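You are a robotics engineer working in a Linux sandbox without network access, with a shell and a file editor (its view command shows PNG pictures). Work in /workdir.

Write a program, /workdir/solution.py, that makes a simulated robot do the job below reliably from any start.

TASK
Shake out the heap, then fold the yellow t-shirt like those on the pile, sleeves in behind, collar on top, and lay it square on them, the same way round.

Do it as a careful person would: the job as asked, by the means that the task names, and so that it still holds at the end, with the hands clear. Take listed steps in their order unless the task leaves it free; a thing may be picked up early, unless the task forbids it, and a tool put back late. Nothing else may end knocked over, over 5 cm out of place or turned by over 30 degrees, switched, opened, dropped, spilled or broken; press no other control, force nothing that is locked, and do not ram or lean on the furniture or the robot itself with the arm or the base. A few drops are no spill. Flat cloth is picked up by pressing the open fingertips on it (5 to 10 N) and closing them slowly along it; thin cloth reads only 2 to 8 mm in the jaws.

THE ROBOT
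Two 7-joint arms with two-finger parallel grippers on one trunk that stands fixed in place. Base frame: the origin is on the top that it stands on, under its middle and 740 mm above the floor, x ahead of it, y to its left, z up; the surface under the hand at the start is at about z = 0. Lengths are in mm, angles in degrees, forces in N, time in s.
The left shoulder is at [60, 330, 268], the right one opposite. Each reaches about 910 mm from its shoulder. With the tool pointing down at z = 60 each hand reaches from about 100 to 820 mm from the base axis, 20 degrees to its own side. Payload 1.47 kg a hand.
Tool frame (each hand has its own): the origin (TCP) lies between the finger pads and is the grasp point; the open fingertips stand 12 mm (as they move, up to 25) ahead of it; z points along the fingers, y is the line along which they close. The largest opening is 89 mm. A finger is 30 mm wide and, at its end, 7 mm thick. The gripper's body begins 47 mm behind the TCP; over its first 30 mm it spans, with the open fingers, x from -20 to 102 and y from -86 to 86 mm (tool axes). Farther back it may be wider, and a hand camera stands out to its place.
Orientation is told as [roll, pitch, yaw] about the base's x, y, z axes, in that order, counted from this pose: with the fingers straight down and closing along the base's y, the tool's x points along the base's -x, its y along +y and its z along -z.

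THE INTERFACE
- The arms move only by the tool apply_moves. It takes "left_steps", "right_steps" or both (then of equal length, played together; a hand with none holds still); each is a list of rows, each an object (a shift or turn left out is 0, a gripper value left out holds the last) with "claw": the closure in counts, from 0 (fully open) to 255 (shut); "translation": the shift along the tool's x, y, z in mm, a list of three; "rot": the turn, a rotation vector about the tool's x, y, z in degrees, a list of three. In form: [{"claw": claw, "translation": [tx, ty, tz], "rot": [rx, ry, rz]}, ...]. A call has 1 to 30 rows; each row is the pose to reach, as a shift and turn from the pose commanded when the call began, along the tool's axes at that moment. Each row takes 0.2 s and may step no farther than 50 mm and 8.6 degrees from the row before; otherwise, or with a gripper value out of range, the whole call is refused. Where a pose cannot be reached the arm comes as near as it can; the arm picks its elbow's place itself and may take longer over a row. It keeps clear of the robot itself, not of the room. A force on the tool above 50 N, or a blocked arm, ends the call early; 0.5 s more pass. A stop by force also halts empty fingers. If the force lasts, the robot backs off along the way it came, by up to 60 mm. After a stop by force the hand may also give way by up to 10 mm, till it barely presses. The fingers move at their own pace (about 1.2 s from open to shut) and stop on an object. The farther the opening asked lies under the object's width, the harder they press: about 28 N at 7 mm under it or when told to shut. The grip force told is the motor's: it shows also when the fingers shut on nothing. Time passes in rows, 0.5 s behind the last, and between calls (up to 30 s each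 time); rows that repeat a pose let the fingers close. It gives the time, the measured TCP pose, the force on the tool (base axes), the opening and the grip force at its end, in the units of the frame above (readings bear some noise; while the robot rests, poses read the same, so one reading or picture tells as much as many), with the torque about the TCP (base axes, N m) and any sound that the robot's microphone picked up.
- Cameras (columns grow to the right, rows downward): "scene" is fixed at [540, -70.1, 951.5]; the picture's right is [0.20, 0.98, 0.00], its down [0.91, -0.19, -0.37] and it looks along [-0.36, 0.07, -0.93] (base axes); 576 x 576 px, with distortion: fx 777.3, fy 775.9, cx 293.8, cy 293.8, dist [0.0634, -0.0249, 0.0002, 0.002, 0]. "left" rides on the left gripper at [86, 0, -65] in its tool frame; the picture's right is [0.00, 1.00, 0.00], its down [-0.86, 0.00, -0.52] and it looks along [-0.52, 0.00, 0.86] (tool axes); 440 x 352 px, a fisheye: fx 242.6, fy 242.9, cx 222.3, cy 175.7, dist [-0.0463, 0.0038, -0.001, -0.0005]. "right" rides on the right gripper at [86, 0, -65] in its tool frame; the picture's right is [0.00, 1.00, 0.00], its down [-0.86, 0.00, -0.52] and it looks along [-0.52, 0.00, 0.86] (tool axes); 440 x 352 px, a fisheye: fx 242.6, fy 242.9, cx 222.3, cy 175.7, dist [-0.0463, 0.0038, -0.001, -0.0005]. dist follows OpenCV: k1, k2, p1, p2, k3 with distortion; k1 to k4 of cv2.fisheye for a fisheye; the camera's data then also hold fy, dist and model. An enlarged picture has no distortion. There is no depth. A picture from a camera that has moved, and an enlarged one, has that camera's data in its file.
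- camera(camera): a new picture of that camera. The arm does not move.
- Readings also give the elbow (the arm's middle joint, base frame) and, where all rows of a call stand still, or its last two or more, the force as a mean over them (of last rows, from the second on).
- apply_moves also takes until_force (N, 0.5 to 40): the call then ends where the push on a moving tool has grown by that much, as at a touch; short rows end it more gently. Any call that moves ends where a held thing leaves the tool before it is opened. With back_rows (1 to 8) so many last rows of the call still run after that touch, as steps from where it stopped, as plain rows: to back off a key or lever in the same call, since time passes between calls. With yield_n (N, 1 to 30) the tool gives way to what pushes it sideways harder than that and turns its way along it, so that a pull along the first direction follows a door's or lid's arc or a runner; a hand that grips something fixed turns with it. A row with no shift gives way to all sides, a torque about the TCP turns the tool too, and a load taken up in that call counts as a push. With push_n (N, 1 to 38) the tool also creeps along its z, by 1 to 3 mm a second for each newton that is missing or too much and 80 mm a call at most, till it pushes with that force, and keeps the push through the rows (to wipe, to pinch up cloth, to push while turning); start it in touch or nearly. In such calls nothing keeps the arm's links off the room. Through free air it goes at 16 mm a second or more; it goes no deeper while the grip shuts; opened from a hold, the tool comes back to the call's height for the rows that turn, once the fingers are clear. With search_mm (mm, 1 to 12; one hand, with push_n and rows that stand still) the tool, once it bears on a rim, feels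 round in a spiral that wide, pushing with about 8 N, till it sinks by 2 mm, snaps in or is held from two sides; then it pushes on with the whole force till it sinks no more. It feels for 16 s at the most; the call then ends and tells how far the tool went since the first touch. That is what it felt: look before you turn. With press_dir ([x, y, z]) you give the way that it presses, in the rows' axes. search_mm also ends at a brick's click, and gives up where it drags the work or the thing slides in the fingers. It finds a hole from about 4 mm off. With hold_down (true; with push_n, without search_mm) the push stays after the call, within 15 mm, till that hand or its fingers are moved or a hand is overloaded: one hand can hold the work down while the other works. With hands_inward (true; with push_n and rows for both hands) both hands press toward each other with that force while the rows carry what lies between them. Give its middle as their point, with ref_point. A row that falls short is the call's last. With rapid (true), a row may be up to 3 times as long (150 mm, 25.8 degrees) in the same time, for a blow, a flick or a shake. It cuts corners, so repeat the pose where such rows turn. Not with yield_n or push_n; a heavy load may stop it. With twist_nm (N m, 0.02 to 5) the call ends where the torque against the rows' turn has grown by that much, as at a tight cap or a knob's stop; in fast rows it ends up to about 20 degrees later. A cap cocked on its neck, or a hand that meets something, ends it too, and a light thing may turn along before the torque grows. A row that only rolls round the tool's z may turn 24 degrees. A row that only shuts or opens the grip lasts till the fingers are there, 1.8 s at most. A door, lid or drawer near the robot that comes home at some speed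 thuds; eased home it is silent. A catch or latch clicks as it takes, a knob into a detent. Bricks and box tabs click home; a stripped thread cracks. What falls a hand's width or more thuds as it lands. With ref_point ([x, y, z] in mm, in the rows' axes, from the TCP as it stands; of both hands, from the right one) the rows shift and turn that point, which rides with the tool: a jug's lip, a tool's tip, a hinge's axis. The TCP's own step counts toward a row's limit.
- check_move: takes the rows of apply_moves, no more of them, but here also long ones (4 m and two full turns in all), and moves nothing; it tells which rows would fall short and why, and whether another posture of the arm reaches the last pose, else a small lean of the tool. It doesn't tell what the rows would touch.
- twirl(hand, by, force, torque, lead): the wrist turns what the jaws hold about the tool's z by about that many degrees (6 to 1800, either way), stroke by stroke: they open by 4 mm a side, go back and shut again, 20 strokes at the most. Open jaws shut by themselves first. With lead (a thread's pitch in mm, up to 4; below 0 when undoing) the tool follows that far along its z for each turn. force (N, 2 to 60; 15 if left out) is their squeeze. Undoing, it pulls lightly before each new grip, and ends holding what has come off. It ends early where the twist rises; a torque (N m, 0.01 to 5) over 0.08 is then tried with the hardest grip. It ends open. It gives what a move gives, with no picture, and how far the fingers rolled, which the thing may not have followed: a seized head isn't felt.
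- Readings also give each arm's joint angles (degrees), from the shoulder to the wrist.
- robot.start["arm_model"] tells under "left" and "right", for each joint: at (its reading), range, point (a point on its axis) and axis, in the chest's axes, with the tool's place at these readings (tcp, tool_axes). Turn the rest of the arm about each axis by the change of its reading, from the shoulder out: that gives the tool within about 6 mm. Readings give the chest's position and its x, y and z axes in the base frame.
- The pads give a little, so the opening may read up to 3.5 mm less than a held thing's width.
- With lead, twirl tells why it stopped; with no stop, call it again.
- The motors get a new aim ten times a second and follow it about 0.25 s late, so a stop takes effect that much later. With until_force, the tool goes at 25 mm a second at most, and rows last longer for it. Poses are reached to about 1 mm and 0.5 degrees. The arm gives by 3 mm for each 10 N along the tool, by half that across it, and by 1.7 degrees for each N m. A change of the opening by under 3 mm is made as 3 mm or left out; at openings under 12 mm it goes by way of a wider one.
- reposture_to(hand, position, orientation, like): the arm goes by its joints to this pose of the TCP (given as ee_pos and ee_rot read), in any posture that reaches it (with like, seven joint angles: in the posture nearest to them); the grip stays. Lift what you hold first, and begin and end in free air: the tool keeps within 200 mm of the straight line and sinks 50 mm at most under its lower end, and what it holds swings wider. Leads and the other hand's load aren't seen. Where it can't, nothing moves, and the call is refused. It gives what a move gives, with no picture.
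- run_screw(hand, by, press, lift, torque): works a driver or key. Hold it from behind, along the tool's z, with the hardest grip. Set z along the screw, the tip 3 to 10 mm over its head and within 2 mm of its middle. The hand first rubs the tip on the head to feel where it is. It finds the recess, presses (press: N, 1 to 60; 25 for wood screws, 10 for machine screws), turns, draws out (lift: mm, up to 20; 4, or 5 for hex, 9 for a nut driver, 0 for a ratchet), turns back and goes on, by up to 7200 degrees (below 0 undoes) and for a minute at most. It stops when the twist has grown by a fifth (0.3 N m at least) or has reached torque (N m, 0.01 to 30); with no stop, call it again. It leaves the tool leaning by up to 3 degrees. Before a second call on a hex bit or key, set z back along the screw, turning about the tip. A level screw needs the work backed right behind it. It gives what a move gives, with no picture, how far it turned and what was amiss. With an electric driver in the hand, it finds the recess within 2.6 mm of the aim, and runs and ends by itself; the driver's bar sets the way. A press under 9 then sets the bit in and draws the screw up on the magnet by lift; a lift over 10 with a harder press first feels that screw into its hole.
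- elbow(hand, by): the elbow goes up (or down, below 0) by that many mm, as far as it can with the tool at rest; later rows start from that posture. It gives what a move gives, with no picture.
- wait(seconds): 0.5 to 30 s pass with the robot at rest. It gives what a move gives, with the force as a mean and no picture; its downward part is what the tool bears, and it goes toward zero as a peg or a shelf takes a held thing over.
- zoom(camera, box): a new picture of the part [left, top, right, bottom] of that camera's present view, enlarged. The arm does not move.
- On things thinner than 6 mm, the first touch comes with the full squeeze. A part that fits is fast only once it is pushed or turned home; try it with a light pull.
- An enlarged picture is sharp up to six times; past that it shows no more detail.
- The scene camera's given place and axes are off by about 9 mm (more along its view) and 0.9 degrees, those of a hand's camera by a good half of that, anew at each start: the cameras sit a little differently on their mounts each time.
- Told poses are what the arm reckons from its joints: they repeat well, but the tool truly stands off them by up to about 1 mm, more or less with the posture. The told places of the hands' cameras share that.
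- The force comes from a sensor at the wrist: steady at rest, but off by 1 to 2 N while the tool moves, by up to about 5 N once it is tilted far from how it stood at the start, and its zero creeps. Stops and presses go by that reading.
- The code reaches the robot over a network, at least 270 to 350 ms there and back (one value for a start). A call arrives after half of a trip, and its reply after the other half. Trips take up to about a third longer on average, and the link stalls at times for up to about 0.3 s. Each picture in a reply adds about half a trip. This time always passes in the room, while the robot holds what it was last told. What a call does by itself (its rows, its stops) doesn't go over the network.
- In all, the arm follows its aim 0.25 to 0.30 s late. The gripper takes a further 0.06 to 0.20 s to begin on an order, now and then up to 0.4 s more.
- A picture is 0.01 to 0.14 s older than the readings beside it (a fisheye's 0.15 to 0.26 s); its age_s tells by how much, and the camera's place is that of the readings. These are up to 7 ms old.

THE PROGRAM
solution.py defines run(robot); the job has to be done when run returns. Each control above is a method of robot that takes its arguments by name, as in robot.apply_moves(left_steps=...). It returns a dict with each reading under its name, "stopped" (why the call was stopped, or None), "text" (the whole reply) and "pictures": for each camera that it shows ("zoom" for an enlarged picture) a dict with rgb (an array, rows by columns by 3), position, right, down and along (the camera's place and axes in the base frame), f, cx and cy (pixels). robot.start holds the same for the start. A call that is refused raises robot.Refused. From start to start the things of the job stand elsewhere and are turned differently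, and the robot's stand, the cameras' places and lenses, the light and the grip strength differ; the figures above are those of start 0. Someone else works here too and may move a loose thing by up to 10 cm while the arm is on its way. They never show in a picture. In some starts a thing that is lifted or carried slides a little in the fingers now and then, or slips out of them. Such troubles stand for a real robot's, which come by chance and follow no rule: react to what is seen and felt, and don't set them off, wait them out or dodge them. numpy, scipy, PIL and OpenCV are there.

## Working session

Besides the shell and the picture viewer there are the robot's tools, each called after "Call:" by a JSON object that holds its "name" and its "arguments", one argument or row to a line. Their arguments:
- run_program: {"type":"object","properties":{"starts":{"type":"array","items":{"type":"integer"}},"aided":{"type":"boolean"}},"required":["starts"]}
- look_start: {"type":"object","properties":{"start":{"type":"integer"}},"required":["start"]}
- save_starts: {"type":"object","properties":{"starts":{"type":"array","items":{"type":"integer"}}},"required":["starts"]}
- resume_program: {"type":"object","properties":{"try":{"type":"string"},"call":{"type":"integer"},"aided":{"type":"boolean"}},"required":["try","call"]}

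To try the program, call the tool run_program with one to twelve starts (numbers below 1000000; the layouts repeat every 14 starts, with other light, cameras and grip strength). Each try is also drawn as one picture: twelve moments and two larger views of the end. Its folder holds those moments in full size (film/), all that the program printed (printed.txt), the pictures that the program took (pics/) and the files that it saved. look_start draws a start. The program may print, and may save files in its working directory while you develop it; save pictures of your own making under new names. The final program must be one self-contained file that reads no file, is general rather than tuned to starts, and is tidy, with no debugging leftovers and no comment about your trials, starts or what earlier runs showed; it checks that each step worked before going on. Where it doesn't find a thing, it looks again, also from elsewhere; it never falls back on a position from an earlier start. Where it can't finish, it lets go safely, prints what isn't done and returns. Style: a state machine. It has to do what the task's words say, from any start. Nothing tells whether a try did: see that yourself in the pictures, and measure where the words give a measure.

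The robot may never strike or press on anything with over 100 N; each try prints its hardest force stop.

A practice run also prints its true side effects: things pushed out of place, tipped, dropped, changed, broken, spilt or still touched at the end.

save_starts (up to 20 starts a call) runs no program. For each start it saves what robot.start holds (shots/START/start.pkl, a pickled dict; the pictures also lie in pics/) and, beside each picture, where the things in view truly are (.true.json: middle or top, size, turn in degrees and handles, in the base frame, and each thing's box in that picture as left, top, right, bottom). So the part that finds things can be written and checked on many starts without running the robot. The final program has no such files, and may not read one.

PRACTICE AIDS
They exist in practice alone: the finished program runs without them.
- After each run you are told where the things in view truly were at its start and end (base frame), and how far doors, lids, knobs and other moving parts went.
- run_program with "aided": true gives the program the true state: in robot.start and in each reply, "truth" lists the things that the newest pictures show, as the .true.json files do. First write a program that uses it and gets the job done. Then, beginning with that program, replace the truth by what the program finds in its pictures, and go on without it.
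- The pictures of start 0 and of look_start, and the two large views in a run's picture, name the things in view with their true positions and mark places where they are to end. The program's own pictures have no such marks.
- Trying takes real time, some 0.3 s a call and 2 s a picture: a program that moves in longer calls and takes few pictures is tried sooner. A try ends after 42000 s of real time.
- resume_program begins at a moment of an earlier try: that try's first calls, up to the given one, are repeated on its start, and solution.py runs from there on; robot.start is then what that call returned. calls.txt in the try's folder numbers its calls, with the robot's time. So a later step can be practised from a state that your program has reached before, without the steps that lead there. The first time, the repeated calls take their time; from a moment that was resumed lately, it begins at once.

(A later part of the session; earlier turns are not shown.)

```bash
cd /workdir && sed -n 1,420p src/p3_task.py
```

```text
# ---------------------------------------------------------------------------------------------
# The job: a state machine. Each state returns the next one.

VIEW_BOX = [60, 0, 380, 270]    # the part of a hand camera's picture that the fingers leave free
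CLOTH_TOP = 4.0
PILE_RIM = 6.0                  # the pile's rounded rim, which its outline leaves out
COLLAR_RIM = 4.0                # and so much more where the collars lie
JAWS = 42.0                     # opening with which a pinch begins
BITE = 25.0                     # how far inside an edge the inner finger lands
CUFF_OUT = 45.0                 # how far outside the line of the shirt's side a sleeve is held to fold it in
RIM = 6.0                       # what an outline adds to the cloth's true width
LOOP = 8.0                      # cloth that a fold's bend takes up
FLAP_LEAN = 30.0
FLAP_END = 22.0                 # height at which a side is let go
HALF_END = 34.0                 # and the hem
TRAIL_HEIGHTS = [0, 45, 70, 100, 142, 200, 280, 340]    # a hand that drags cloth at such a height ...
TRAIL_GAINS = [0, 10, 22, 42, 75, 127, 200, 258]        # ... draws it so much farther than on the table
HANG = 485.0                    # height of the hands when the shirt is shaken
SIDE_HANG = 440.0
STRETCH = 25.0                  # how much the cloth gives when it is drawn taut
SIDE_SLACK = 12.0
HEM_TURN = -75.0                # how the hand at the hem's corner turns to hold the shirt by its side
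EXTRA_WIDTHS = {"left": 7.0, "right": -27.0}    # the hem is folded narrower, so that it stays hidden
FLAP_ERRORS = {"left": -1.0, "right": 4.0}          # by how much each hand folds in too little
TWISTED_ERRORS = {"left": 24.0, "right": -36.0}     # that turn winds some of the hem round the fingers
CARRY_INSET = 32.0              # how far inside its sides the folded shirt is held
CARRY_BITE, CARRY_JAWS = 40.0, 64.0
ALL_LAYERS = 4.8                # the least opening of a hand that holds the folded shirt
PULL = 15.0
CARRY_Z = 3.5
SWING = ((0, 0), (45, 0), (90, 0), (45, 0), (0, 0), (0, 55), (25, 100), (80, 130))
SWING_LEAN = 20
LEEWAY = 10
LEAST_SHORT = 20
MID = -25
CARRY_LEAN = 14.0
SKEW_MORE = 0
MOST_SKEW = 40
MOST_DRAPES = 5
MOST_STEPS = 120

HEAPED, LAID, CROSSWISE, ONE_SIDE_FOLDED, SIDES_FOLDED, FOLDED = range(6)


@dataclass
class Grip:
    """A pinch: the inner finger lands on the spot, the outer one sweeps in from the way outward."""
    spot: object
    out: object
    jaws: float = JAWS
    z: float = 0.3
    yaw: float = 0.0
    loop: float = 20.0      # cloth that a fold takes up, in its bend and under the fingertips
    twist: float = 0.0      # how the hand turns during a fold
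    lean: float = FLAP_LEAN     # and how it leans at the end
    skew: float = 0.0       # how far the pinch is turned from square to the edge
    smooths: bool = True    # whether the opened fingers stroke the edge flat after a fold


def turned_yaws(grips, across):
    """The hands' yaws once they have turned the line from the right grip to the left one to a way."""
    turn = angle_between(grips["left"].spot - grips["right"].spot, across)
    return {hand: grip.yaw + turn for hand, grip in grips.items()}


def pinch_legs(grips):
    """Press the open fingertips on the cloth and close them slowly along it."""
    legs = [Leg({h: Aim(g.spot + g.out * g.jaws / 2, g.z + z, g.yaw, level=True) for h, g in grips.items()},
                {h: g.jaws for h, g in grips.items()}) for z in (110, 22)]
    for i, share in enumerate([1, 0.75, 0.5, 0.25, 0, 0, 0]):
        aims = {}
        for hand, grip in grips.items():
            opening = share * grip.jaws
            drawn_back = np.interp(opening, [0, 8, 19, 33, 47, 61], [0.6, 0, -0.3, 0.1, 1.3, 3.9])
            xy = grip.spot + grip.out * (opening / 2 + 0.6 * (i == 5))
            aims[hand] = Aim(xy, grip.z - drawn_back, grip.yaw, None)
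        legs.append(Leg(aims, {h: share * g.jaws for h, g in grips.items()}, pace=8, rest=int(i == 0)))
    return legs


def parting_legs(aims, away=(0, 0), still=()):
    """Open the fingers where they are and draw them off the cloth; some may only rise."""
    def leg(out, up, leans, **how):
        return Leg({h: Aim(a.xy + np.multiply(away, out * (h not in still)), a.z + up, a.yaw, leans(a))
                    for h, a in aims.items()}, **how)

    return [leg(0, 3, lambda aim: None, jaws={h: 40 for h in aims}, rest=2),
            leg(26, 16, lambda aim: aim.lean, pace=15), leg(28, 95, lambda aim: (0, 0))]


def fold_legs(grips, line, height):
    """Carry the grips over a line and let them go on its other side."""
    legs = []
    for angle in (40, 90, 135, 180):
        aims, share = {}, angle / 180
        for hand, grip in grips.items():
            radius = line.beyond(grip.spot)
            xy = grip.spot + line.normal * (radius * (np.cos(np.radians(angle)) - 1) + grip.loop * share)
            z = 0.75 * radius * np.sin(np.radians(angle)) + height * share
            aims[hand] = Aim(xy, z, grip.yaw + grip.twist * min(angle / 135, 1),
                             line.normal * grip.lean * max(2 * share - 1, 0))
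        legs.append(Leg(aims, pace=28))
    return legs + parting_legs(legs[-1].aims, -line.normal, [h for h, g in grips.items() if not g.smooths])


class Job:
    def __init__(self, robot):
        self.robot = robot
        self.arms = Arms(robot)
        self.errors = {hand: np.zeros(6) for hand in HANDS}
        self.edge = self.middle = self.fold_line = None
        self.pile = self.other_red = self.target = self.collar_way = self.width = self.length = None
        self.shirt = self.lay = None
        self.surveyed = False
        self.stage = HEAPED
        self.by_hem = False         # whether the hands are thought to hold the hem
        self.hang = 0.0             # how far the shirt is thought to hang down from them
        self.lifts = self.turns = 0
        self.flap_errors = dict(FLAP_ERRORS)
        self.twisted = False        # whether the hem is wound round the fingers that hold the shirt's side
        self.smooth = False         # whether the side by which it was taken lay smooth
        self.drape_error = np.array([-6.0, -3.0])   # how far from its aim a draped shirt comes to lie
        self.drapes = 0
        self.tried_tips = []
        self.setbacks = Counter()
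        self.undone = "the table was not surveyed"

    def run(self):
        state = self.survey
        for _ in range(MOST_STEPS):
            if state is None:
                break
            try:
                state = state()
            except (Setback, ValueError, self.robot.Refused) as setback:
                print(f"{state.__name__}: {str(setback).splitlines()[0]}")
                self.setbacks[state.__name__] += 1
                if self.setbacks[state.__name__] % 3 == 0:
                    self.stage = HEAPED
                state = self.break_free if state == self.let_go else self.let_go
        else:
            with suppress(Setback, self.robot.Refused):
                self.let_go()
        print(f"Not done: {self.undone}." if self.undone else "The shirt lies folded on the pile.")

    # Looking

    def picture(self, hand):
        return self.robot.zoom(camera=hand, box=VIEW_BOX)["pictures"]["zoom"]

    def see(self, hand, height=CLOTH_TOP):
        return View(remounted(self.picture(hand), self.errors[hand]), self.arms.frame, height)

    def lookout(self, shift=0, height=440):
        return Aim((max(self.edge - 210, 215), self.middle + shift), height, 180, (15, 0))

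    def aside(self, hand, clear_of=None):
        """Where an idle hand waits, out of the view and away from a place."""
        away = 370 if clear_of is None else max(370, SIDE[hand] * (clear_of[1] - self.middle) + 330)
        x = max(self.edge - 30, self.arms.arm[hand].shoulder[0] + 220)
        return Aim((x, self.middle + SIDE[hand] * away), 330, 180)

    def travel(self, aims, jaws=None):
        """Move both hands through the air: together or one after the other, whichever is clearer."""
        ways = [[Leg(aims, jaws or {})]]
        if len(aims) == 2 and not self.arms.keeps(ways[0], 12):
            for hand in HANDS:
                ways.append([Leg({hand: aims[hand]}, jaws or {}), Leg({OTHER[hand]: aims[OTHER[hand]]})])
                ways.append([Leg({hand: self.aside(hand)}, jaws or {})]
                            + [Leg({h: aims[h]}) for h in (OTHER[hand], hand)])
            ways = [self.arms.best(ways, lambda legs: legs, -5) or ways[0]]
        self.arms.move(ways[0])

    def stand_back(self):
        """Bring the left camera over the work and the right hand out of its view."""
        aims = {"left": self.lookout(10), "right": self.aside("right")}
        self.travel(aims, {hand: 89 for hand in HANDS})
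        for hand in HANDS:
            self.arms.settle(hand, self.arms.pose[hand])

    def look_at_pile(self, height=PILE_TOP):
        centre = self.pile.centre
        self.travel({"left": self.aside("left"),
                     "right": Aim(centre + [40, 0], 340, self.arms.easy_yaw("right", centre), (8, 0))},
                    {"right": 89})
        return self.see("right", height)

    def note_pile(self, view):
        pile = view.pile()
        if pile is not None:
            self.pile = self.arms.pile = pile
            self.other_red = view.red_beside(pile)
            self.collar_way = view.collar_way(pile)[0]
            self.target = pile.centre + self.collar_way * COLLAR_RIM / 2
            self.length = np.ptp(pile.points @ self.collar_way) + 2 * PILE_RIM + COLLAR_RIM
            self.width = np.ptp(pile.points @ leftward(self.collar_way)) + 2 * PILE_RIM
        return pile is not None

    def lay_out(self):
        """Choose the free part of the table on which the shirt is spread and folded."""
        self.middle = max(self.pile.points[:, 1].max() + 250,
                          min(MID, 1.2 * (self.arms.arm["left"].shoulder[1] - 330)))
        self.fold_line = float(np.interp(self.edge, [400, 450, 500], [94, 144, 175]))

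    @property
    def half_shirt(self):
        return HEM_PER_WIDTH * self.width / 2

    # Handling cloth

    def tip_grip(self, tip):
        spot = tip.xy - 36 * tip.way
        return Grip(spot, tip.way, 50, PILE_TOP + CARRY_Z if self.pile.outside(spot) < 0 else Grip.z)

    def sleeve_grip(self, shape, side, up, most=0.0):
        """The grip on a sleeve's upper edge, up to some way outside the line of the shirt's side."""
        top, sign = (shape.points @ up).max(), side.normal @ leftward(up)
        for outside in np.arange(most, -26, -4):
            line = side.shifted(outside)
            reach = shape.reach(up, [sign * line.level, sign * (line.level + 12)])
            spot = line.meet(Line(up, reach[0] - BITE - 2))
            if reach.min() > top - 120 and spot[0] < self.edge - 5 and self.pile.outside(spot) > 45:
                loose = min(CUFF_OUT - outside, 32)     # a longer loose cuff is drawn and turned in more
                return Grip(spot, up, loop=40 - 0.4 * loose, twist=-70 - 0.6 * loose, smooths=False)
        return None

    def far_side_grips(self, sleeve_out):
        """The grips on the far sleeve, and on the far side as near to the hem as there is cloth."""
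        lay = self.lay
        across = lay.far.shifted(-BITE).meet(lay.hem.shifted(-19)) @ lay.axis + np.arange(0, 60, 6)
        across = across[np.argmax(self.shirt.reach(lay.out, across - 10) > lay.far.level - 18)]
        spot = lay.axis * across + lay.out * (self.shirt.reach(lay.out, across)[0] - BITE)
        return {"left": self.sleeve_grip(self.shirt, lay.sleeve_seam, lay.axis, sleeve_out),
                "right": Grip(spot, lay.out)}

    def choose_grips(self, pairings, legs_of, least=0):
        """Of some ways to share out grips, and the two yaws of each hand, the easiest for the arms."""
        options = []
        for grips in (p for p in pairings if all(p.values())):
            choices = [self.arms.yaws(h, g.spot, g.out) for h, g in grips.items()]
            for yaws in itertools.product(*choices):
                options.append({h: replace(g, yaw=yaw) for (h, g), yaw in zip(grips.items(), yaws)})
        return self.arms.best(options, lambda grips: pinch_legs(grips) + legs_of(grips), least)

    def pinch(self, grips):
        if grips is None:
            raise Setback("the cloth is out of reach")
        self.arms.move(pinch_legs(grips))
        self.check_hold(grips)

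    def holds(self, hand):
        return self.arms.jaws[hand] == 0 and 0.9 < self.arms.opening(hand) < 30

    def check_hold(self, hands):
        for hand in hands:
            if not self.holds(hand):
                raise Setback(f"the {hand} hand holds no cloth")

    def release(self, hands, away=(0, 0)):
        poses = {h: self.arms.pose[h] for h in hands}
        self.arms.move(parting_legs({h: Aim(p[:2], p[2], p[5]) for h, p in poses.items()}, away))

    def yaws(self):
        return {hand: self.arms.pose[hand][5] for hand in HANDS}

    def pair(self, x, z, span, yaws, lean=(0, 0), shift=0, **leg):
        """A leg that holds the hands abreast; x and z are one value, or one for each hand."""
        return Leg({h: Aim((x, self.middle + shift + SIDE[h] * span / 2), z, yaws[h], lean)
                    for h, x, z in zip(HANDS, np.broadcast_to(x, 2), np.broadcast_to(z, 2))}, **leg)

    def lift_legs(self, grips, height):
        """Raise two grips and bring them abreast, turning the cloth between them as needed."""
        left, right = (grips[h].spot for h in HANDS)
        span, turn = min(np.linalg.norm(left - right), 320), angle_between(left - right, (0, 1))
        centre = (left + right) / 4 + np.array([self.edge - 60, self.middle]) / 2
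        across = heading(90 - turn / 2) * span / 2
        return [Leg({h: Aim(g.spot, g.z + 120, g.yaw) for h, g in grips.items()}),
                Leg({h: Aim(centre + SIDE[h] * across, 310, g.yaw + turn / 2) for h, g in grips.items()}),
                self.pair(self.edge - 60, height, span - 15, turned_yaws(grips, (0, 1)))]

    def stretch(self, height, most):
        """Draw the hands apart till the cloth between them is taut; tells its length at ease."""
        self.check_hold(HANDS)
        if not self.arms.move([self.pair(self.edge - 60, height, most, self.yaws(), pace=8)], until_force=3):
            raise Setback("the cloth did not come taut")
        return self.arms.pose["left"][1] - self.arms.pose["right"][1] - STRETCH

    def shake(self, height, span):
        swings = [(0, 0), (90, -40), (-40, 0), (90, -40), (-40, 0), (0, 0)]
        legs = [self.pair(self.edge - 60 + x, height + z, span, self.yaws(), pace=140) for x, z in swings]
        legs[-1].rest = 2
        self.arms.move(legs, rapid=True)
        self.check_hold(HANDS)

    def drag_legs(self, height, span, yaws, flat_x, least_x, shift=0):
        """Hang the cloth over the table's edge and draw it smooth over that.

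        It ends lying as if the hands had drawn it along the table to some x; they rise instead of
        coming nearer than the least x.
        """
        gain = np.maximum(np.subtract(least_x, flat_x), 10)
        return [self.pair(self.edge + 45, height - 60, span, yaws, shift=shift),
                self.pair(self.edge + 45, 170, span, yaws, shift=shift),
                self.pair(self.edge - 90 + flat_x - np.max(flat_x), 80, span, yaws, shift=shift),
                self.pair(flat_x + gain, np.interp(gain, TRAIL_GAINS, TRAIL_HEIGHTS), span, yaws, shift=shift, pace=36)]

    def lay_legs(self, span, yaws, hang, least_x=180, shift=0, end_height=65):
        """Lay down a shirt that hangs some way down, so that its lower end lies flat on the table."""
        span = min(span, 440)
        legs = self.drag_legs(HANG, span, yaws, self.edge - hang, least_x, shift=shift)
        return legs + [self.pair(legs[-1].aims["left"].xy[0] + 10, end_height, span, yaws, shift=shift)]

    def hem_lay_legs(self, span, yaws):
        """The same for a shirt that hangs by its hem: its right sleeve is to lie clear of the pile."""
        return self.lay_legs(span, yaws, 470, shift=float(np.clip(40 - self.middle, 0, 40)), end_height=140)

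    def side_lay_legs(self, span, yaws, errors, least_x=170):
        """Lay down the shirt that hangs by its side, and fold that side back over it."""
        flaps = np.array([self.half_shirt - BITE - (self.width + EXTRA_WIDTHS[h]) / 2 + errors[h] for h in HANDS])
        legs = self.drag_legs(SIDE_HANG, span, yaws, self.fold_line - flaps, least_x)
        legs += [self.pair(self.fold_line + 14, 55, span - SIDE_SLACK / 2, yaws, (-FLAP_LEAN / 2, 0), pace=28),
                 self.pair(self.fold_line + flaps - LOOP, FLAP_END, span - SIDE_SLACK, yaws, (-FLAP_LEAN, 0), pace=20)]
        return legs + parting_legs(legs[-1].aims, (1, 0))

    # States

    def survey(self):
        """Find the table's far edge and the pile, and set the hands' cameras right."""
        arms = self.arms
        poses = {"left": np.array([320, 0, 420, 15, 0, 180.0]), "right": np.array([500, -380, 340, 0, 0, 180.0])}
        postures = {h: arms.arm[h].upright(poses[h]) for h in HANDS}
        first = max(HANDS, key=lambda h: min(arms.swing_gap(h, postures[h], arms.joints(OTHER[h])),
                                             arms.swing_gap(OTHER[h], postures[OTHER[h]], postures[h])))
        for hand in (first, OTHER[first]):
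            arms.settle(hand, poses[hand])
        for shift in ((0, 0), (60, -90), (60, 110)):
            arms.move([Leg({h: Aim(p[:2] + shift, p[2], p[5], p[3:5]) for h, p in poses.items()})])
            shots = [(hand, self.picture(hand)) for hand in HANDS]
            table = far_edge([View(picture, arms.frame, 0) for _, picture in shots])
            if table is not None:
                arms.set_room(*table, None)
                if any(self.note_pile(View(picture, arms.frame, PILE_TOP)) for _, picture in shots[::-1]):
                    break
                arms.set_room(0.0, None, None)
        else:
            self.undone = "the table's edge or the pile was not found"
            return None
        self.edge = table[1]
        self.lay_out()

        x, y = self.edge - 150, self.middle
        for hand, aim in (("left", Aim((x, y + 90), 330, 250, (0, 15))),
                          ("left", Aim((x, y + 40), 260, 110, (0, -12))),
                          ("right", Aim((x, y - 30), 380, 250, (5, 14))),
                          ("right", Aim((x, y - 30), 300, 160, (12, -4)))):
            self.travel({hand: aim, OTHER[hand]: self.aside(OTHER[hand])})
            shots.append((hand, self.picture(hand)))
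        self.errors = mount_errors(shots, arms.frame, self.edge)
        angle, self.edge = far_edge([View(remounted(picture, self.errors[hand]), np.eye(3), 0)
                                     for hand, picture in shots]) or table
        arms.set_room(angle, self.edge, self.pile)
        self.note_pile(self.look_at_pile())
        self.lay_out()
        self.surveyed = True
        return self.assess

    def assess(self):
        """Look at the shirt and take the next step that its shape allows."""
        self.undone = "the shirt is not folded and laid on the pile"
        self.stand_back()
        view = self.see("left")
        shirt = self.shirt = view.shirt(self.edge)
        if shirt is None:
            return self.search
        if self.stage == HEAPED:
            return self.spread
        if self.stage == FOLDED and shirt.size.max() < self.length + 40 and shirt.fill > 0.8:
            return self.carry
        if np.ptp(shirt.points[:, 1]) > 1.65 * self.length:
            step = self.next_fold(view)
            if step:
                return step
        self.lifts += 1
        return self.take_edge if self.lifts % 7 or shirt.hem(2 * self.half_shirt) else self.spread

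    def next_fold(self, view):
        """The step for a shirt that may lie along the table's edge, or None if it is not fit for any."""
        if self.stage >= SIDES_FOLDED:
            lay = self.lay = Crosswise(self.shirt, self.width, sides_folded=True)
            if (max(lay.near.rough, lay.far.rough) < 14 and lay.beyond < 9 and lay.hem.rough < 20
                    and all(abs(lay.widths[h] - self.width - EXTRA_WIDTHS[h]) < 18 for h in HANDS)):
                return self.fold_in_half
        lay = self.lay = Crosswise(self.shirt, self.width)
        self.smooth = lay.far.rough < 10 and lay.hem.rough < 13 and lay.hem_skew < 10
        passable = self.stage > LAID and max(lay.far.rough, lay.hem.rough, lay.hem_skew) < 22 and lay.beyond < 130
        if not passable and not (self.smooth and 30 < lay.beyond < 115):
            return None
        if (self.stage == ONE_SIDE_FOLDED and self.smooth
                and abs(lay.widths["left"] - lay.collar - self.half_shirt - RIM) < 15):
            self.learn_flaps()
            if (lay.near.rough < 13 and lay.taper < 5 and abs(2 * lay.collar - self.width - EXTRA_WIDTHS["left"]) < 24
                    and view.print_area(self.shirt) < 150):
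                return self.fold_far_side
        self.turns += 1
        return self.turn_over if self.turns % 7 else None

    def search(self):
        """Look for the shirt on and round the pile, and then on the left."""
        self.stage = HEAPED
        self.shirt = self.look_at_pile(PILE_TOP / 2).shirt(self.edge)
        if self.shirt is None:
            self.travel({"left": replace(self.aside("left"), z=440), "right": self.lookout(-60)})
            self.shirt = self.see("left").shirt(self.edge) or self.see("right").shirt(self.edge)
        if self.shirt is None:
            self.undone = "the yellow shirt was not found"
            return None
        return self.spread

    def learn_flaps(self):
```

```bash
cd /workdir && sed -n 421,900p src/p3_task.py
```

```text
        """Note by how much the last fold of the near side has left each end of the shirt too wide."""
        for hand, width in self.lay.widths.items():
            excess = width - (self.half_shirt + (self.width + EXTRA_WIDTHS[hand]) / 2 + RIM)
            error = self.flap_errors[hand] + 0.35 * np.clip(excess, -15, 15)
            self.flap_errors[hand] = float(np.clip(error, -25, 25))

    def let_go(self):
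        """Put down what the hands still hold, on the table, and open them."""
        arms = self.arms
        holding = [hand for hand in HANDS if self.holds(hand)]
        empty = [hand for hand in HANDS if hand not in holding and arms.pose[hand][2] < 130]
        if empty:
            self.release(empty)
        if any(arms.pose[h][2] > 170 for h in holding):
            self.stage = HEAPED
            if len(holding) == 1:
                self.travel({OTHER[holding[0]]: self.aside(OTHER[holding[0]])})
            spots = {h: self.middle + SIDE[h] * 110 * (len(holding) - 1) for h in holding}
            arms.move([Leg({h: Aim((x, spots[h]), z, arms.pose[h][5]) for h in holding})
                       for x, z in ((self.edge - 40, HANG), (self.edge - 130, HANG), (self.edge - 260, 80))])
        if holding:
            self.release(holding)
        return self.assess if self.surveyed else self.survey

    def break_free(self):
        """Open the hands where they are, and bring each one aside by whatever way is clear."""
        arms = self.arms
        self.stage = HEAPED
        arms.move([Leg(jaws={hand: 45 for hand in HANDS}, rest=2)])
        for hand in HANDS:
            pose = arms.pose[hand]
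            with suppress(Setback):
                arms.move([Leg({hand: Aim(pose[:2], max(pose[2], 200), pose[5])})])
        for hand in 2 * HANDS if self.surveyed else ():
            aim = self.aside(hand)
            arms.settle(hand, np.r_[aim.xy, aim.z, 0, 0, aim.yaw])
        return self.let_go

    def spread(self):
        """Draw the heap out by one tip, and take the other end too."""
        arms, x = self.arms, self.edge - 170

        def trail_legs(grips):
            (hand, grip), = grips.items()
            over = (grip.spot + self.shirt.centre) / 2
            stops = [(grip.spot, grip.z + 130), (over, grip.z + 270), ((x, self.middle - SIDE[hand] * 60), 520),
                     ((x, self.middle - SIDE[hand] * 80), 400), ((x, self.middle + SIDE[hand] * 230), 120)]
            return [Leg({hand: Aim(xy, z, grip.yaw)}) for xy, z in stops]

        tips = [t for t in self.shirt.tips() if t.xy[0] < self.edge + 5]
        tips.sort(key=lambda t: sum(np.linalg.norm(t.xy - old) < 30 for old in self.tried_tips))
        for tip, hand in itertools.product(tips, HANDS):
            other = OTHER[hand]
            if not arms.keeps([Leg({other: self.aside(other, tip.xy)})], -5):
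                continue
            self.travel({other: self.aside(other, tip.xy)})
            first = self.choose_grips([{hand: self.tip_grip(tip)}], trail_legs)
            if first:
                self.tried_tips.append(tip.xy)
                break
        else:
            raise Setback("no tip of the shirt is within reach")
        self.pinch(first)
        self.stage = HEAPED
        arms.move(trail_legs(first))
        self.check_hold(first)

        self.travel({other: self.lookout(-SIDE[hand] * 130, 400)}, {other: 89})
        trail = self.see(other).shirt(self.edge)
        if trail is None:
            raise Setback("the shirt's loose end is not in view")

        def lift_legs(grips):
            yaws = {hand: first[hand].yaw, other: grips[other].yaw}
            return [Leg({other: Aim(grips[other].spot, 120, yaws[other])}), self.pair(self.edge - 60, HANG, 280, yaws)]

        second = self.choose_grips(
            [{other: self.tip_grip(trail.end((0, -SIDE[hand])))}],
            lambda grips: lift_legs(grips)
            + self.lay_legs(440, {hand: first[hand].yaw, other: grips[other].yaw}, 330), -5)
        self.pinch(second)
        arms.move(lift_legs(second))
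        self.by_hem, self.hang = False, 330
        return self.shake_out

    def edge_grips(self):
        """Pairs of grips by which to lift the shirt, the best first, and whether they are the hem's."""
        hem, neck = self.shirt.hem(2 * self.half_shirt), self.shirt.far_neck()
        if hem:
            along = leftward(hem.out)
            yield [Grip(tip.xy - BITE * way - 19 * hem.out, way)
                   for tip, way in ((hem.left, along), (hem.right, -along))], True
        if neck:
            ends = [self.sleeve_grip(self.shirt, neck.side_line(side, self.half_shirt), neck.up) for side in (1, -1)]
            if all(ends):
                yield ends, False
        for edge in self.shirt.free_edges()[:3]:
            yield [self.tip_grip(edge.left), self.tip_grip(edge.right)], False

    def take_edge(self):
        """Lift the shirt by the corners of its hem or, while that is hidden, of another edge."""
        for ends, by_hem in self.edge_grips():
            def legs_of(grips):
                yaws, legs = turned_yaws(grips, (0, 1)), self.lift_legs(grips, HANG)
                if not by_hem:
                    return legs + self.lay_legs(440, yaws, 420)
                legs += self.hem_lay_legs(2 * (self.half_shirt - BITE), yaws)
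                return legs + [Leg({"right": replace(legs[-1].aims["right"], yaw=yaws["right"] + HEM_TURN)})]

            ends.sort(key=lambda grip: -grip.spot[1])
            pairings = [ends] if unit(ends[0].spot - ends[1].spot)[1] > 0.5 else [ends, ends[::-1]]
            grips = self.choose_grips([dict(zip(HANDS, p)) for p in pairings], legs_of, 0 if by_hem else 5)
            if grips:
                self.pinch(grips)
                self.arms.move(self.lift_legs(grips, HANG))
                self.by_hem, self.hang = by_hem, 490
                return self.shake_out
        return self.spread

    def shake_out(self):
        """Stretch the hanging shirt, shake it and lay it down."""
        span = self.stretch(HANG, 620)
        self.shake(HANG, span)
        self.stage = LAID
        if self.by_hem and abs(span - 2 * (self.half_shirt - BITE)) < 45:
            self.arms.move(self.hem_lay_legs(span, self.yaws()))
            self.release(["left"])
            self.lifts = self.turns = 0
            return self.take_sleeve
        hang = min(self.hang, np.interp(span, [380, 470], [490, 420]))
        clear = float(np.clip(self.pile.points[:, 1].max() + 300 - self.middle, 0, 50))
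        for shift, least_x in itertools.product((clear, 0), (120, 150, 180)):
            legs = self.lay_legs(span, self.yaws(), hang, least_x, shift)
            if self.arms.keeps(legs, 10):
                break
        self.arms.move(legs)
        self.release(HANDS)
        return self.assess

    def take_sleeve(self):
        """While the right hand holds the hem's corner, the left one takes the sleeve on that side."""
        corner, hem_yaw = self.arms.pose["right"][:2], self.yaws()["right"]

        def yaws_of(grips):
            return {"left": grips["left"].yaw + 90, "right": hem_yaw + HEM_TURN}

        def turn_legs(grips):
            yaws = yaws_of(grips)
            return [Leg({"left": Aim(grips["left"].spot, 130, yaws["left"] - 90)}),
                    Leg({"left": Aim((self.edge - 30, self.middle + 30), 330, yaws["left"] - 45),
                         "right": Aim((max(self.edge - 230, 240), self.middle - 190), 310, yaws["right"])}),
                    self.pair(self.edge - 60, SIDE_HANG, 330, yaws)]

        misses = 0
        for room in ((0, 0), (-45, 0), (-80, -20), (-100, -60), (-40, -110), (20, -145)):
            if any(room):
                leg = Leg({"right": Aim(corner + room, 140 + 0.5 * min(room[0], 0), hem_yaw)})
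                if not self.arms.keeps([leg], 0):
                    continue
                self.arms.move([leg])
            self.check_hold(["right"])
            self.travel({"left": self.lookout(60)}, {"left": 89})
            top = self.see("left").shirt(self.edge)
            neck = top and top.far_neck()
            if neck is None:
                raise Setback("the collar is not seen")
            if neck.xy[0] < self.edge - 95 and not any(room):
                raise Setback("the shirt has not come to lie flat")
            sleeve = self.sleeve_grip(top, neck.side_line(-1, self.half_shirt), neck.up, -12 * misses)
            grips = self.choose_grips([{"left": sleeve}], lambda grips: turn_legs(grips)
                                      + self.side_lay_legs(360, yaws_of(grips), TWISTED_ERRORS))
            if grips:
                self.arms.move(pinch_legs(grips))
                if self.holds("left"):
                    self.arms.move(turn_legs(grips))
                    self.twisted, self.smooth = True, False
                    return self.lay_and_fold_near_side
                self.release(["left"])
                misses += 1
        raise Setback("the sleeve cannot be pinched")

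    def turn_over(self):
        """Take the shirt by its far side, to lay it down again with the other face up."""
        def yaws_of(grips):
            return {h: g.yaw - bearing(self.lay.out) for h, g in grips.items()}

        def lift_legs(grips):
            return [Leg({h: Aim(g.spot, 120, g.yaw) for h, g in grips.items()}),
                    self.pair(self.edge - 60, SIDE_HANG, 330, yaws_of(grips))]

        for least_x, least in (([self.fold_line - 20, 170], 6), (170, 0)):
            grips = self.choose_grips([self.far_side_grips(0)], lambda grips: lift_legs(grips)
                                      + self.side_lay_legs(390, yaws_of(grips), self.flap_errors, least_x), least)
            if grips:
                break
        self.pinch(grips)
        self.arms.move(lift_legs(grips))
        self.twisted = False
        return self.lay_and_fold_near_side

    def lay_and_fold_near_side(self):
        """Draw the shirt that hangs by its side onto the table, and fold that side back over it."""
        span = self.stretch(SIDE_HANG, 510)
        self.shake(SIDE_HANG, span)
        errors, least_x = TWISTED_ERRORS if self.twisted else self.flap_errors, [170, 170]
        for i in range(2):
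            for x in range(50, 171, 10):
                least_x[i] = x
                legs = self.side_lay_legs(span, self.yaws(), errors, least_x)
                if self.arms.keeps(legs[:4], 10):
                    break
        self.arms.move(legs[:4])
        self.check_hold(HANDS)
        self.arms.move(legs[4:])
        self.stage = ONE_SIDE_FOLDED if self.smooth else CROSSWISE
        return self.assess

    def fold_far_side(self):
        """Fold the far side and its sleeve onto the back, so that the collar lies in the middle."""
        lay = self.lay
        widths = {h: self.width + EXTRA_WIDTHS[h] for h in HANDS}
        widths["left"] = np.clip(2 * lay.collar, widths["left"] - 5, widths["left"] + 5)
        left, right = (lay.near.shifted(-widths[h] - LOOP).meet(lay.ends[h]) for h in HANDS)
        normal = leftward(unit(right - left))
        line = Line(normal, left @ normal)
        grips = self.choose_grips([self.far_side_grips(CUFF_OUT)], lambda grips: fold_legs(grips, line, FLAP_END))
        self.pinch(grips)
        self.stage = SIDES_FOLDED
        self.arms.move(fold_legs(grips, line, FLAP_END))
        return self.assess

    def fold_in_half(self):
        """Fold the hem up onto the shoulders."""
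        lay = self.lay
        line = Line(-lay.axis, max(lay.length / 2, self.length) - 9 - lay.top)
        ends = [lay.hem.meet(side.shifted(-26)) for side in (lay.near, lay.far)]
        bite = BITE + np.clip(40 - self.pile.outside(np.array(ends)).min(), 0, 12)
        for smooths, lean, least in ((True, FLAP_LEAN, 3), (True, 15, 3), (False, 15, 2), (False, 0, -2), (False, 0, -8)):
            near, far = (Grip(end + bite * lay.axis, -lay.axis, z=1, lean=lean) for end in ends)
            near.smooths, far.smooths = smooths, least > 0
            grips = self.choose_grips([{"left": far, "right": near}, {"left": near, "right": far}],
                                      lambda grips: fold_legs(grips, line, HALF_END), least)
            if grips:
                break
        self.pinch(grips)
        self.stage = FOLDED
        self.arms.move(fold_legs(grips, line, HALF_END))
        return self.assess

    def carry(self):
        """Bring the folded shirt from the table onto the pile."""
        self.undone = "the folded shirt is not on the pile"
        self.note_pile(self.look_at_pile())
        self.stand_back()
        self.drape(Packet(self.see("left").shirt(self.edge) or self.shirt, (0, 1)), 0)
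        return self.inspect

    def lay_again(self):
        """Lift the shirt that lies askew on the pile, and drape it once more."""
        self.stand_back()
        self.drape(Packet(self.shirt, self.collar_way), PILE_TOP)
        return self.inspect

    def inspect(self):
        """Check the shirt on the pile; it is laid again if it lies off, and folded anew if it is not neat."""
        view = self.look_at_pile(PILE_TOP + 12)
        shirt = self.shirt = view.shirt(self.edge)
        self.stage = HEAPED
        self.drapes += 1
        if shirt is None:
            return self.assess
        packet, axes = Packet(shirt, self.collar_way), np.array([self.collar_way, leftward(self.collar_way)])
        size = np.array([self.length, self.width]) + RIM
        spread = (shirt.points - self.target) @ axes.T
        edges = np.array([spread.min(0) + size / 2, spread.max(0) - size / 2])
        neat = (np.abs(size - (packet.length, packet.width)).max() < 22 and packet.rough < 12
                and shirt.fill > 0.84 and view.print_area(shirt) > 600)
        square = np.abs(edges).max() < 20 and abs(angle_between(packet.way, self.collar_way)) < 7
        if neat and square and view.pile_beside(shirt, self.other_red) < 25:
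            self.undone = None
            return None
        self.undone = f"the shirt on the pile is not {'square on it' if neat else 'neat'}"
        if self.drapes == MOST_DRAPES:
            return None
        if neat and not square:
            self.drape_error += 0.7 * edges.mean(0) @ axes
            return self.lay_again
        return self.spread

    def drape(self, packet, height):
        """Lift a folded shirt by the ends of its fold and drape it on the pile, collar first.

        The left hand has to lean sideways to reach the pile. It takes its corner as much askew, so
        that the shirt hangs straight from it there.
        """
        ends = [Grip(packet.fold.shifted(-CARRY_BITE).meet(side.shifted(-CARRY_INSET)), packet.fold.normal,
                     CARRY_JAWS, height + CARRY_Z) for side in packet.sides]
        left, right = ends[::-1] if height else ends
        arm, inward, inward_there = self.arms.arm["left"], unit(right.spot - left.spot), leftward(self.collar_way)
        more_lean = (arm.easy_lean(self.target - inward_there * (self.width / 2 - CARRY_INSET)) @ inward_there
                     - max(arm.easy_lean(left.spot) @ inward, CARRY_LEAN))
        left.skew = np.clip(more_lean + SKEW_MORE, 0, MOST_SKEW) * np.sign(angle_between(inward, left.out))
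        left.out = turned(left.out, left.skew)
        for short in range(LEAST_SHORT, 160, 10):
            grips = self.choose_grips([{"left": left, "right": right}],
                                      lambda grips: sum(self.carry_legs(grips, packet.length, short), []), 2)
            if grips:
                break
        self.pinch(grips)
        if min(self.arms.opening(hand) for hand in HANDS) < ALL_LAYERS:
            raise Setback("a hand has not caught all layers of the folded shirt")
        bring, lay = self.carry_legs(grips, packet.length, short)
        self.stage = HEAPED
        self.arms.move(bring)
        self.check_hold(HANDS)
        self.arms.move(lay, rapid=True)

    def carry_legs(self, grips, length, short):
        """The legs that bring the hanging packet over the pile, and those that drape it there.

        The hands stop some way short of the pile's collar edge; a swing sends the collar on to it.
        """
        left, right = (grips[h].spot for h in HANDS)
        origin, forward = (left + right) / 2, -self.collar_way
        turn = angle_between(left - right, leftward(forward))
        hang = length - CARRY_BITE + PULL
        high = PILE_TOP + hang - PULL + 38
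        start = self.target - self.drape_error + forward * (short - length / 2 - PULL)

        def abreast(centre, z, share=1.0, lean=0, **leg):
            aims = {}
            for hand, grip in grips.items():
                out = turned(grip.spot - origin, share * turn)
                easy = -self.arms.arm[hand].easy_lean(centre + out) @ unit(out)
                sideways = -unit(out) * max(CARRY_LEAN + abs(grip.skew) - easy, 0)
                square = grip.skew * np.interp(z, [PILE_TOP + 20, PILE_TOP + 110], [0, 1])
                aims[hand] = Aim(centre + out, z, grip.yaw + share * turn - square, sideways - forward * lean,
                                 leeway=LEEWAY)
            return Leg(aims, **leg)

        wait = start + forward * SWING[0][0]
        via = np.array([max(origin[0], wait[0]) + 30, origin[1]])
        bring = [abreast(origin, grips["right"].z + 90, 0, pace=25), abreast(via, high, 0, pace=30)]
        bring += [abreast(via + share * 0.6 * (wait - via) * [0, 1], high, share, pace=30) for share in (1 / 3, 2 / 3, 1)]
        bring += [abreast(wait, high, lean=SWING_LEAN, pace=25, rest=6)]
        drape = [abreast(start + forward * out, high - down, lean=SWING_LEAN, pace=148) for out, down in SWING[1:]]
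        drape += [abreast(start + forward * (hang - short - 12), PILE_TOP + 55, lean=SWING_LEAN, pace=22),
                  abreast(start + forward * (hang - short), PILE_TOP + 16, lean=FLAP_LEAN, pace=15)]
        return bring, drape + parting_legs(drape[-1].aims, forward)


def run(robot):
    Job(robot).run()
```

```bash
cd /workdir && cat dev/hook.py && echo ------- && cat dev/xr5.py && echo ------- && cat dev/xr4.py && echo ------- && cat dev/x28.py && echo ---- && cat dev/m2.sh && cat dev/ed.py
```

```text
# ---- dev hook ----
import os as _os,sys as _sys,pickle as _pk,time as _time,traceback as _tb
np.set_printoptions(precision=1,suppress=True,linewidth=220)
class Spy:
    def __init__(s,r): s._r=r; s.start=r.start; s.Refused=r.Refused; s.n=0; s.t0=_time.time(); s.k=0; s.job=None; s.state=''; s.truth=None
    def _log(s,name,o):
        s.n+=1
        if o.get('truth'): s.truth=o['truth']
        if 'left_ee_pos' in o and name not in('zoom','camera'):
            f=lambda h:f"{h[0]} {np.round(o[h+'_ee_pos']).astype(int).tolist()} F{np.round(o[h+'_contact_force']).astype(int).tolist()} o{o[h+'_opening']}"
            print(f"   #{s.n} t={o['time_s']} [{_time.time()-s.t0:.0f}] {name[:5]} {f('left')} {f('right')}",(o['stopped'] or '')[:110],'SHORT '+o['text'][:300] if 'short' in o.get('text','') else '')
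        return o
    def __getattr__(s,name):
        return lambda **k: s._log(name,getattr(s._r,name)(**k))
    def apply_moves(s,**k):
        o=s._log('apply_moves',s._r.apply_moves(**k))
        if s.state in SNAP and getattr(s._r,'mock',0) is not True and any(s.job.arms.jaws[h]<36 for h in HANDS):
            q=s._log('camera',s._r.camera(camera='scene')); cv2.imwrite(f'snap{s.n:03d}_{s.state[:10]}.jpg',q['pictures']['scene']['rgb'][...,::-1])
            y=[x for x in q.get('truth') or [] if x['name']=='yellow t-shirt']; print('      own',y and np.int_(y[0]['own_corners']).tolist(),y and y[0]['neck'])
        return o
    def zoom(s,**k):
        o=s._log('zoom',s._r.zoom(**k)); j=s.job
        if j.edge is not None and j.errors['left'].any():
            s.k+=1; h=k['camera']; name=f"v{s.k:02d}_{s.state}"
            T={x['name']:x for x in s.truth or []}
            _pk.dump(dict(pic=remounted(o['pictures']['zoom'],j.errors[h]),frame=j.arms.frame,edge=j.edge,truth=T,call=s.n,pose=dict(j.arms.pose),mem=mem(j),state=s.state),open(name+'.pkl','wb'))
            y=T.get('yellow t-shirt'); print(f'   #{s.n} pic',name,y and (np.int_(y['own_corners']).tolist(),y['neck'],y['lies_open'],y['top_z']))
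        return o
def mem(j):
    return dict(errors=j.errors,edge=j.edge,middle=j.middle,fold_line=j.fold_line,angle=-bearing(j.arms.frame[:2,0]),pile=j.pile.pixels,collar_way=j.collar_way,width=j.width,length=j.length,stage=j.stage,start={k:j.robot.start[k] for k in('arm_model','chest position')})
def insp(s,v,pile,w,L,W,red=np.uint8(0)):
    p=Packet(s,w); ax=np.array([w,leftward(w)]); size=np.array([L,W])+6; sp=(s.points-pile.centre)@ax.T
    return 'size %.0f %.0f rough %.0f fill %.2f print %.0f edges fold %.0f collar %.0f sides %.0f %.0f ang %.1f red %.0f'%(p.length,p.width,p.rough,s.fill,v.print_area(s),sp[:,0].min()+size[0]/2,sp[:,0].max()-size[0]/2,sp[:,1].min()+size[1]/2,sp[:,1].max()-size[1]/2,angle_between(p.way,w),v.pile_beside(s,red))
def _wrap(name):
    f=getattr(Job,name)
    def g(self):
        self.robot.last=self.robot.state; self.robot.state=name; print('==',name)
        if name in STOP_AT: self.undone='dev stop'; return None
        r=f(self)
        if name=='survey' and r: print('   edge',round(self.edge),'mid',round(self.middle),'pile',self.pile.centre,round(self.width),round(self.length),self.collar_way,self.errors)
        if name=='assess' and self.shirt is not None:
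            s=self.shirt; print('   shape',self.stage,int(s.area),s.centre,s.size,'fill %.2f'%s.fill,'print',int(self._v.print_area(s)),[round(float(t.cover),2) for t in s.tips()][:4])
            if self.stage in(2,3,4):
              try: l=Crosswise(s,self.width,self.stage==4); print('   cross w %.0f %.0f len %.0f hemskew %.1f taper %.1f rough %.0f/%.0f/%.0f beyond %.0f ang %.1f near %.0f collar %.0f'%(*l.widths.values(),l.length,l.hem_skew,l.taper,l.near.rough,l.far.rough,l.hem.rough,l.beyond,bearing(l.out),-l.near.level,l.collar),'line',round(self.fold_line),'errs',[round(x) for x in self.flap_errors.values()])
              except Exception as e: print(e)
        if name=='inspect' and self.shirt is not None: print('   insp',insp(self.shirt,self._v,self.pile,self.collar_way,self.length,self.width,self.other_red),r and r.__name__)
        if name=='inspect' and r and r.__name__=='spread' and not REDO: self.undone='dev no redo'; return None
        if self.arms.reading['time_s']>TIME_LIMIT and name=='assess' and self.stage<STAGE_FREE: self.undone='dev time limit'; return None
        return r
    g.__name__=name; setattr(Job,name,g)
NWHY=2; REDO=False; STOP_AT=(); TIME_LIMIT=330; STAGE_FREE=4; VARIANTS={}; SPLIT=(); SNAP=(); RESUME=None
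for _n in [n for n in('survey','assess','let_go','spread','take_edge','shake_out','take_sleeve','turn_over','lay_and_fold_near_side','fold_far_side','fold_in_half','carry','inspect','lay_again','search','break_free') if hasattr(Job,n)]: _wrap(_n)
_move=Arms.move; _plan=Arms.plan; _stretch=Job.stretch; _cl=Job.carry_legs
def _pl(self,*a): self.last=_plan(self,*a); return self.last
def _st(self,*a):
    r=_stretch(self,*a); print('   span %.0f'%r); return r
def _c(self,g,l,short): self._short=short; return _cl(self,g,l,short)
def why(A,p):
    b={h:A.arm[h].balls(p.joints[h][None]) for h in HANDS}; out=[]
    def near(x,rx,y,ry):
        D=np.linalg.norm(x[:,None]-y,axis=2)-rx[:,None]-ry; i,j=np.unravel_index(D.argmin(),D.shape); return D.min(),i,j
    P=np.r_[BALL_RADII[6:13]+12,BALL_RADII[13:]]; d,i,j=near(b['left'][0][6:],P,b['right'][0][6:],P); out.append((d,i+6,j+6,'padded'))
    out.append((*near(b['left'][0],BALL_RADII,b['right'][0],BALL_RADII),'between'))
    for h in HANDS:
        x=b[h][0]; q=p.joints[h]; a=A.arm[h]; d,i,j=near(x[4:],BALL_RADII[4:],A.mast,MAST_BALLS[:,3]); out.append((d,i+4,j,h+' mast'))
        d,i,j=near(x[10:],BALL_RADII[10:]+13*(np.arange(10,len(x))>=len(x)-3),x[:4],BALL_RADII[:4]); out.append((d,i+10,j,h+' own'))
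        if A.edge: w=x[4:,0]-BALL_RADII[4:]-(A.edge-WALL); out.append((w.min(),w.argmin()+4,0,h+' wall'))
        out.append((A.room_gap(b[h])[0]+.1,0,0,h+' room')); sl=np.minimum(q-a.limits[:,0],a.limits[:,1]-q); out.append((4*sl.min(),sl.argmin()+1,int(q[sl.argmin()]),h+' joint'))
        out.append((30-5*np.linalg.norm(a.chain(q[None])[2][0]-p.poses[h][:3]),0,0,h+' miss'))
    d,i,j,n=min(out); return '%s %.0f (%d,%d) leg %d L%s R%s'%(n,d,i,j,len(p.stations),p.poses['left'].round().astype(int).tolist(),p.poses['right'].round().astype(int).tolist())
_best=Arms.best
def _b(self,options,legs_of,least=0):
    r=_best(self,options,legs_of,least)
    if r is None:
        ps=sorted((self.plan(legs_of(o),least) for o in options),key=lambda p:(-len(p.stations),-p.worst))
        for p in ps[:NWHY]: print('   ?? best',why(self,p))
    return r
Arms.best=_b
def _mv(self,legs,**k):
    globals()['MOST_ROWS']=8 if self.robot.state in SPLIT and not k and any(self.jaws[h]==0 for h in HANDS) else 30
    if k.get('rapid') and self.robot.state in('carry','lay_again'): print('   short',self.robot.job._short,[[int(x) for h in HANDS for x in st[-1][h][3:]] for _,st in self.plan(legs).stations[:7]])
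    if self.robot.state in('lay_and_fold_near_side','shake_out') and not k and len(legs)>3 and legs[1].aims and legs[1].aims['left'].z==170: print('   drag end',[(np.round(a.xy).tolist(),round(a.z)) for a in legs[3].aims.values()])
    try: return _move(self,legs,**k)
    except Setback as e:
        p=self.last; print('   !! move',e,why(self,p),'of',len(legs),self.pose,[self.joints(h) for h in HANDS]); raise
    finally:
        p=self.last
        if p.safe and 'until_force' not in k:
            e=[np.linalg.norm(self.arm[h].chain(p.joints[h][None])[0][0,3]-self.arm[h].chain(self.joints(h)[None])[0][0,3]) for h in HANDS]
            print('      plan worst %.0f now %.0f elbow err %.0f %.0f'%(p.worst,self.clearance(),*e),'lean',self.pose['left'][3:].round(),self.pose['right'][3:].round())
_see=Job.see
def _s(self,*a): self._v=_see(self,*a); return self._v
Job.see=_s
_pinch=Job.pinch
def _pi(self,g):
    if g: print('   grips',{h[0]:(x.spot.round().tolist(),round(x.yaw),round(x.skew)) for h,x in g.items()},'u %.0f'%self.lay.far.beyond(g['left'].spot) if self.robot.state=='fold_far_side' else '')
    return _pinch(self,g)
Job.pinch=_pi
Arms.move=_mv; Arms.plan=_pl; Job.stretch=_st; Job.carry_legs=_c
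def run(robot):
    real=getattr(robot,'mock',0) is not True
    if real:
        _sys.stdout=open('log.txt','w',buffering=1)
        S=int(_os.getcwd().split('start')[-1].split('_')[0])
        globals().update(VARIANTS.get(S,{})); print('start',S,VARIANTS.get(S))
    spy=Spy(robot)
    if RESUME:
        d=_pk.load(open(RESUME,'rb')); m=d['mem']; spy.start={**m['start'],**robot.start}; j=spy.job=Job(spy)
        for k in('errors','edge','middle','fold_line','collar_way','width','length','stage'): setattr(j,k,m[k])
        j.surveyed=True; j.other_red=np.uint8(0); j.pile=Shape(m['pile'][:,None]); j.target=j.pile.centre+2*j.collar_way; j.arms.set_room(m['angle'],j.edge,j.pile); j.survey=getattr(j,d['state'])
    else: spy.job=Job(spy)
    if not real: robot.spy=spy
    try: spy.job.run()
    except Exception: _tb.print_exc(file=_sys.stdout)
def side_view(j):
    c=j.pile.centre; j.travel({'right':j.aside('right',c)}); j.travel({'left':Aim(c+[20,270],110,270,(0,-25))})
    cv2.imwrite('snap999_side.jpg',cv2.resize(j.robot._r.zoom(camera='left',box=[110,30,330,250])['pictures']['zoom']['rgb'][...,::-1],(440,440)))
-------
TIME_LIMIT=0; STAGE_FREE=4; MOST_DRAPES=1; SNAP=()
def _carry(self):
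    self.drape(Packet(self.see("left").shirt(self.edge), (0, 1)), 0); return self.inspect
Job.carry=_carry; _wrap('carry')
R=lambda s,v,**k:dict(RESUME=f'/workdir/runs/028_start{s}/v{v}_carry.pkl',**k)
-------
TIME_LIMIT=0; STAGE_FREE=4; MOST_DRAPES=1; SNAP=('carry',); PAT=False
def _carry(self):
    self.drape(Packet(self.see("left").shirt(self.edge), (0, 1)), 0); return self.inspect
Job.carry=_carry; _wrap('carry')
_insp=Job.inspect
def inspect(self):
    r=_insp(self)
    if PAT:
        p=Packet(self.shirt,self.collar_way); l=leftward(p.way); c=self.shirt.centre; yaw=nearest(bearing(p.way),self.arms.pose['right'][5],180)
        for a,b in ((-95,-55),(-95,55),(20,55),(20,-55)):
            xy=c+a*p.way+b*l
            self.arms.move([Leg({'right':Aim(xy,PILE_TOP+z,yaw,level=True)},{'right':50},pace=pc) for z,pc in((70,46),(8,15))]+[Leg({'right':Aim(xy,PILE_TOP+70,yaw,None)})])
        self.drapes=0; _insp(self)
    side_view(self)
    return None
Job.inspect=inspect
R=lambda s,v,**k:dict(RESUME=f'/workdir/runs/028_start{s}/v{v}_carry.pkl',**k)
VARIANTS={175:R(175,16),179:R(179,16),174:R(174,12,PAT=True),176:R(176,15),189:R(189,14)}
-------
TIME_LIMIT=380; SNAP=('carry','lay_again'); AFTER=None; REDO=True; MOST_DRAPES=2
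_insp=Job.inspect
def inspect(self):
    r=_insp(self); globals()['TIME_LIMIT']=0
    if self.drapes==1 and r is None and AFTER and self.undone is None: return getattr(self,AFTER)
    return r
Job.inspect=inspect
A=dict(AFTER='lay_again'); B=dict(AFTER='spread')
VARIANTS={182:B,196:A,169:B,171:B,172:A,174:B,175:A,189:B,176:B,179:A,180:B,177:{}}
----
#!/bin/bash
# dev/m2.sh A B [k=v ..]: like m.sh, with the clearances
cd /workdir; (python3 dev/mock.py $1 $3 $4 $5 >/tmp/ma & python3 dev/mock.py $2 $3 $4 $5 >/tmp/mb; wait); cat /tmp/ma /tmp/mb | sed "s/'//g" | cut -c1-420
for i in $(echo $1,$2 | tr , ' '); do echo L$i; grep -E '\?\?|!!|Error|^[a-z_]+:' /tmp/mock/log$i.txt | cut -c1-150 | awk '!s[$0]++' | head -${H:-6}; done
def sub(p,pairs):
    p='/workdir/src/'+p if p[0]=='p' else p
    s=open(p).read()
    for a,b in pairs:
        if isinstance(a,tuple):
            i=s.index(a[0]); assert s.count(a[0])==1,(s.count(a[0]),a[0]); j=s.index(a[1],i) if a[1] else len(s); s=s[:i]+b+s[j:]
        else:
            assert s.count(a)==1,(s.count(a),a)
            s=s.replace(a,b)
    open(p,'w').write(s)
```

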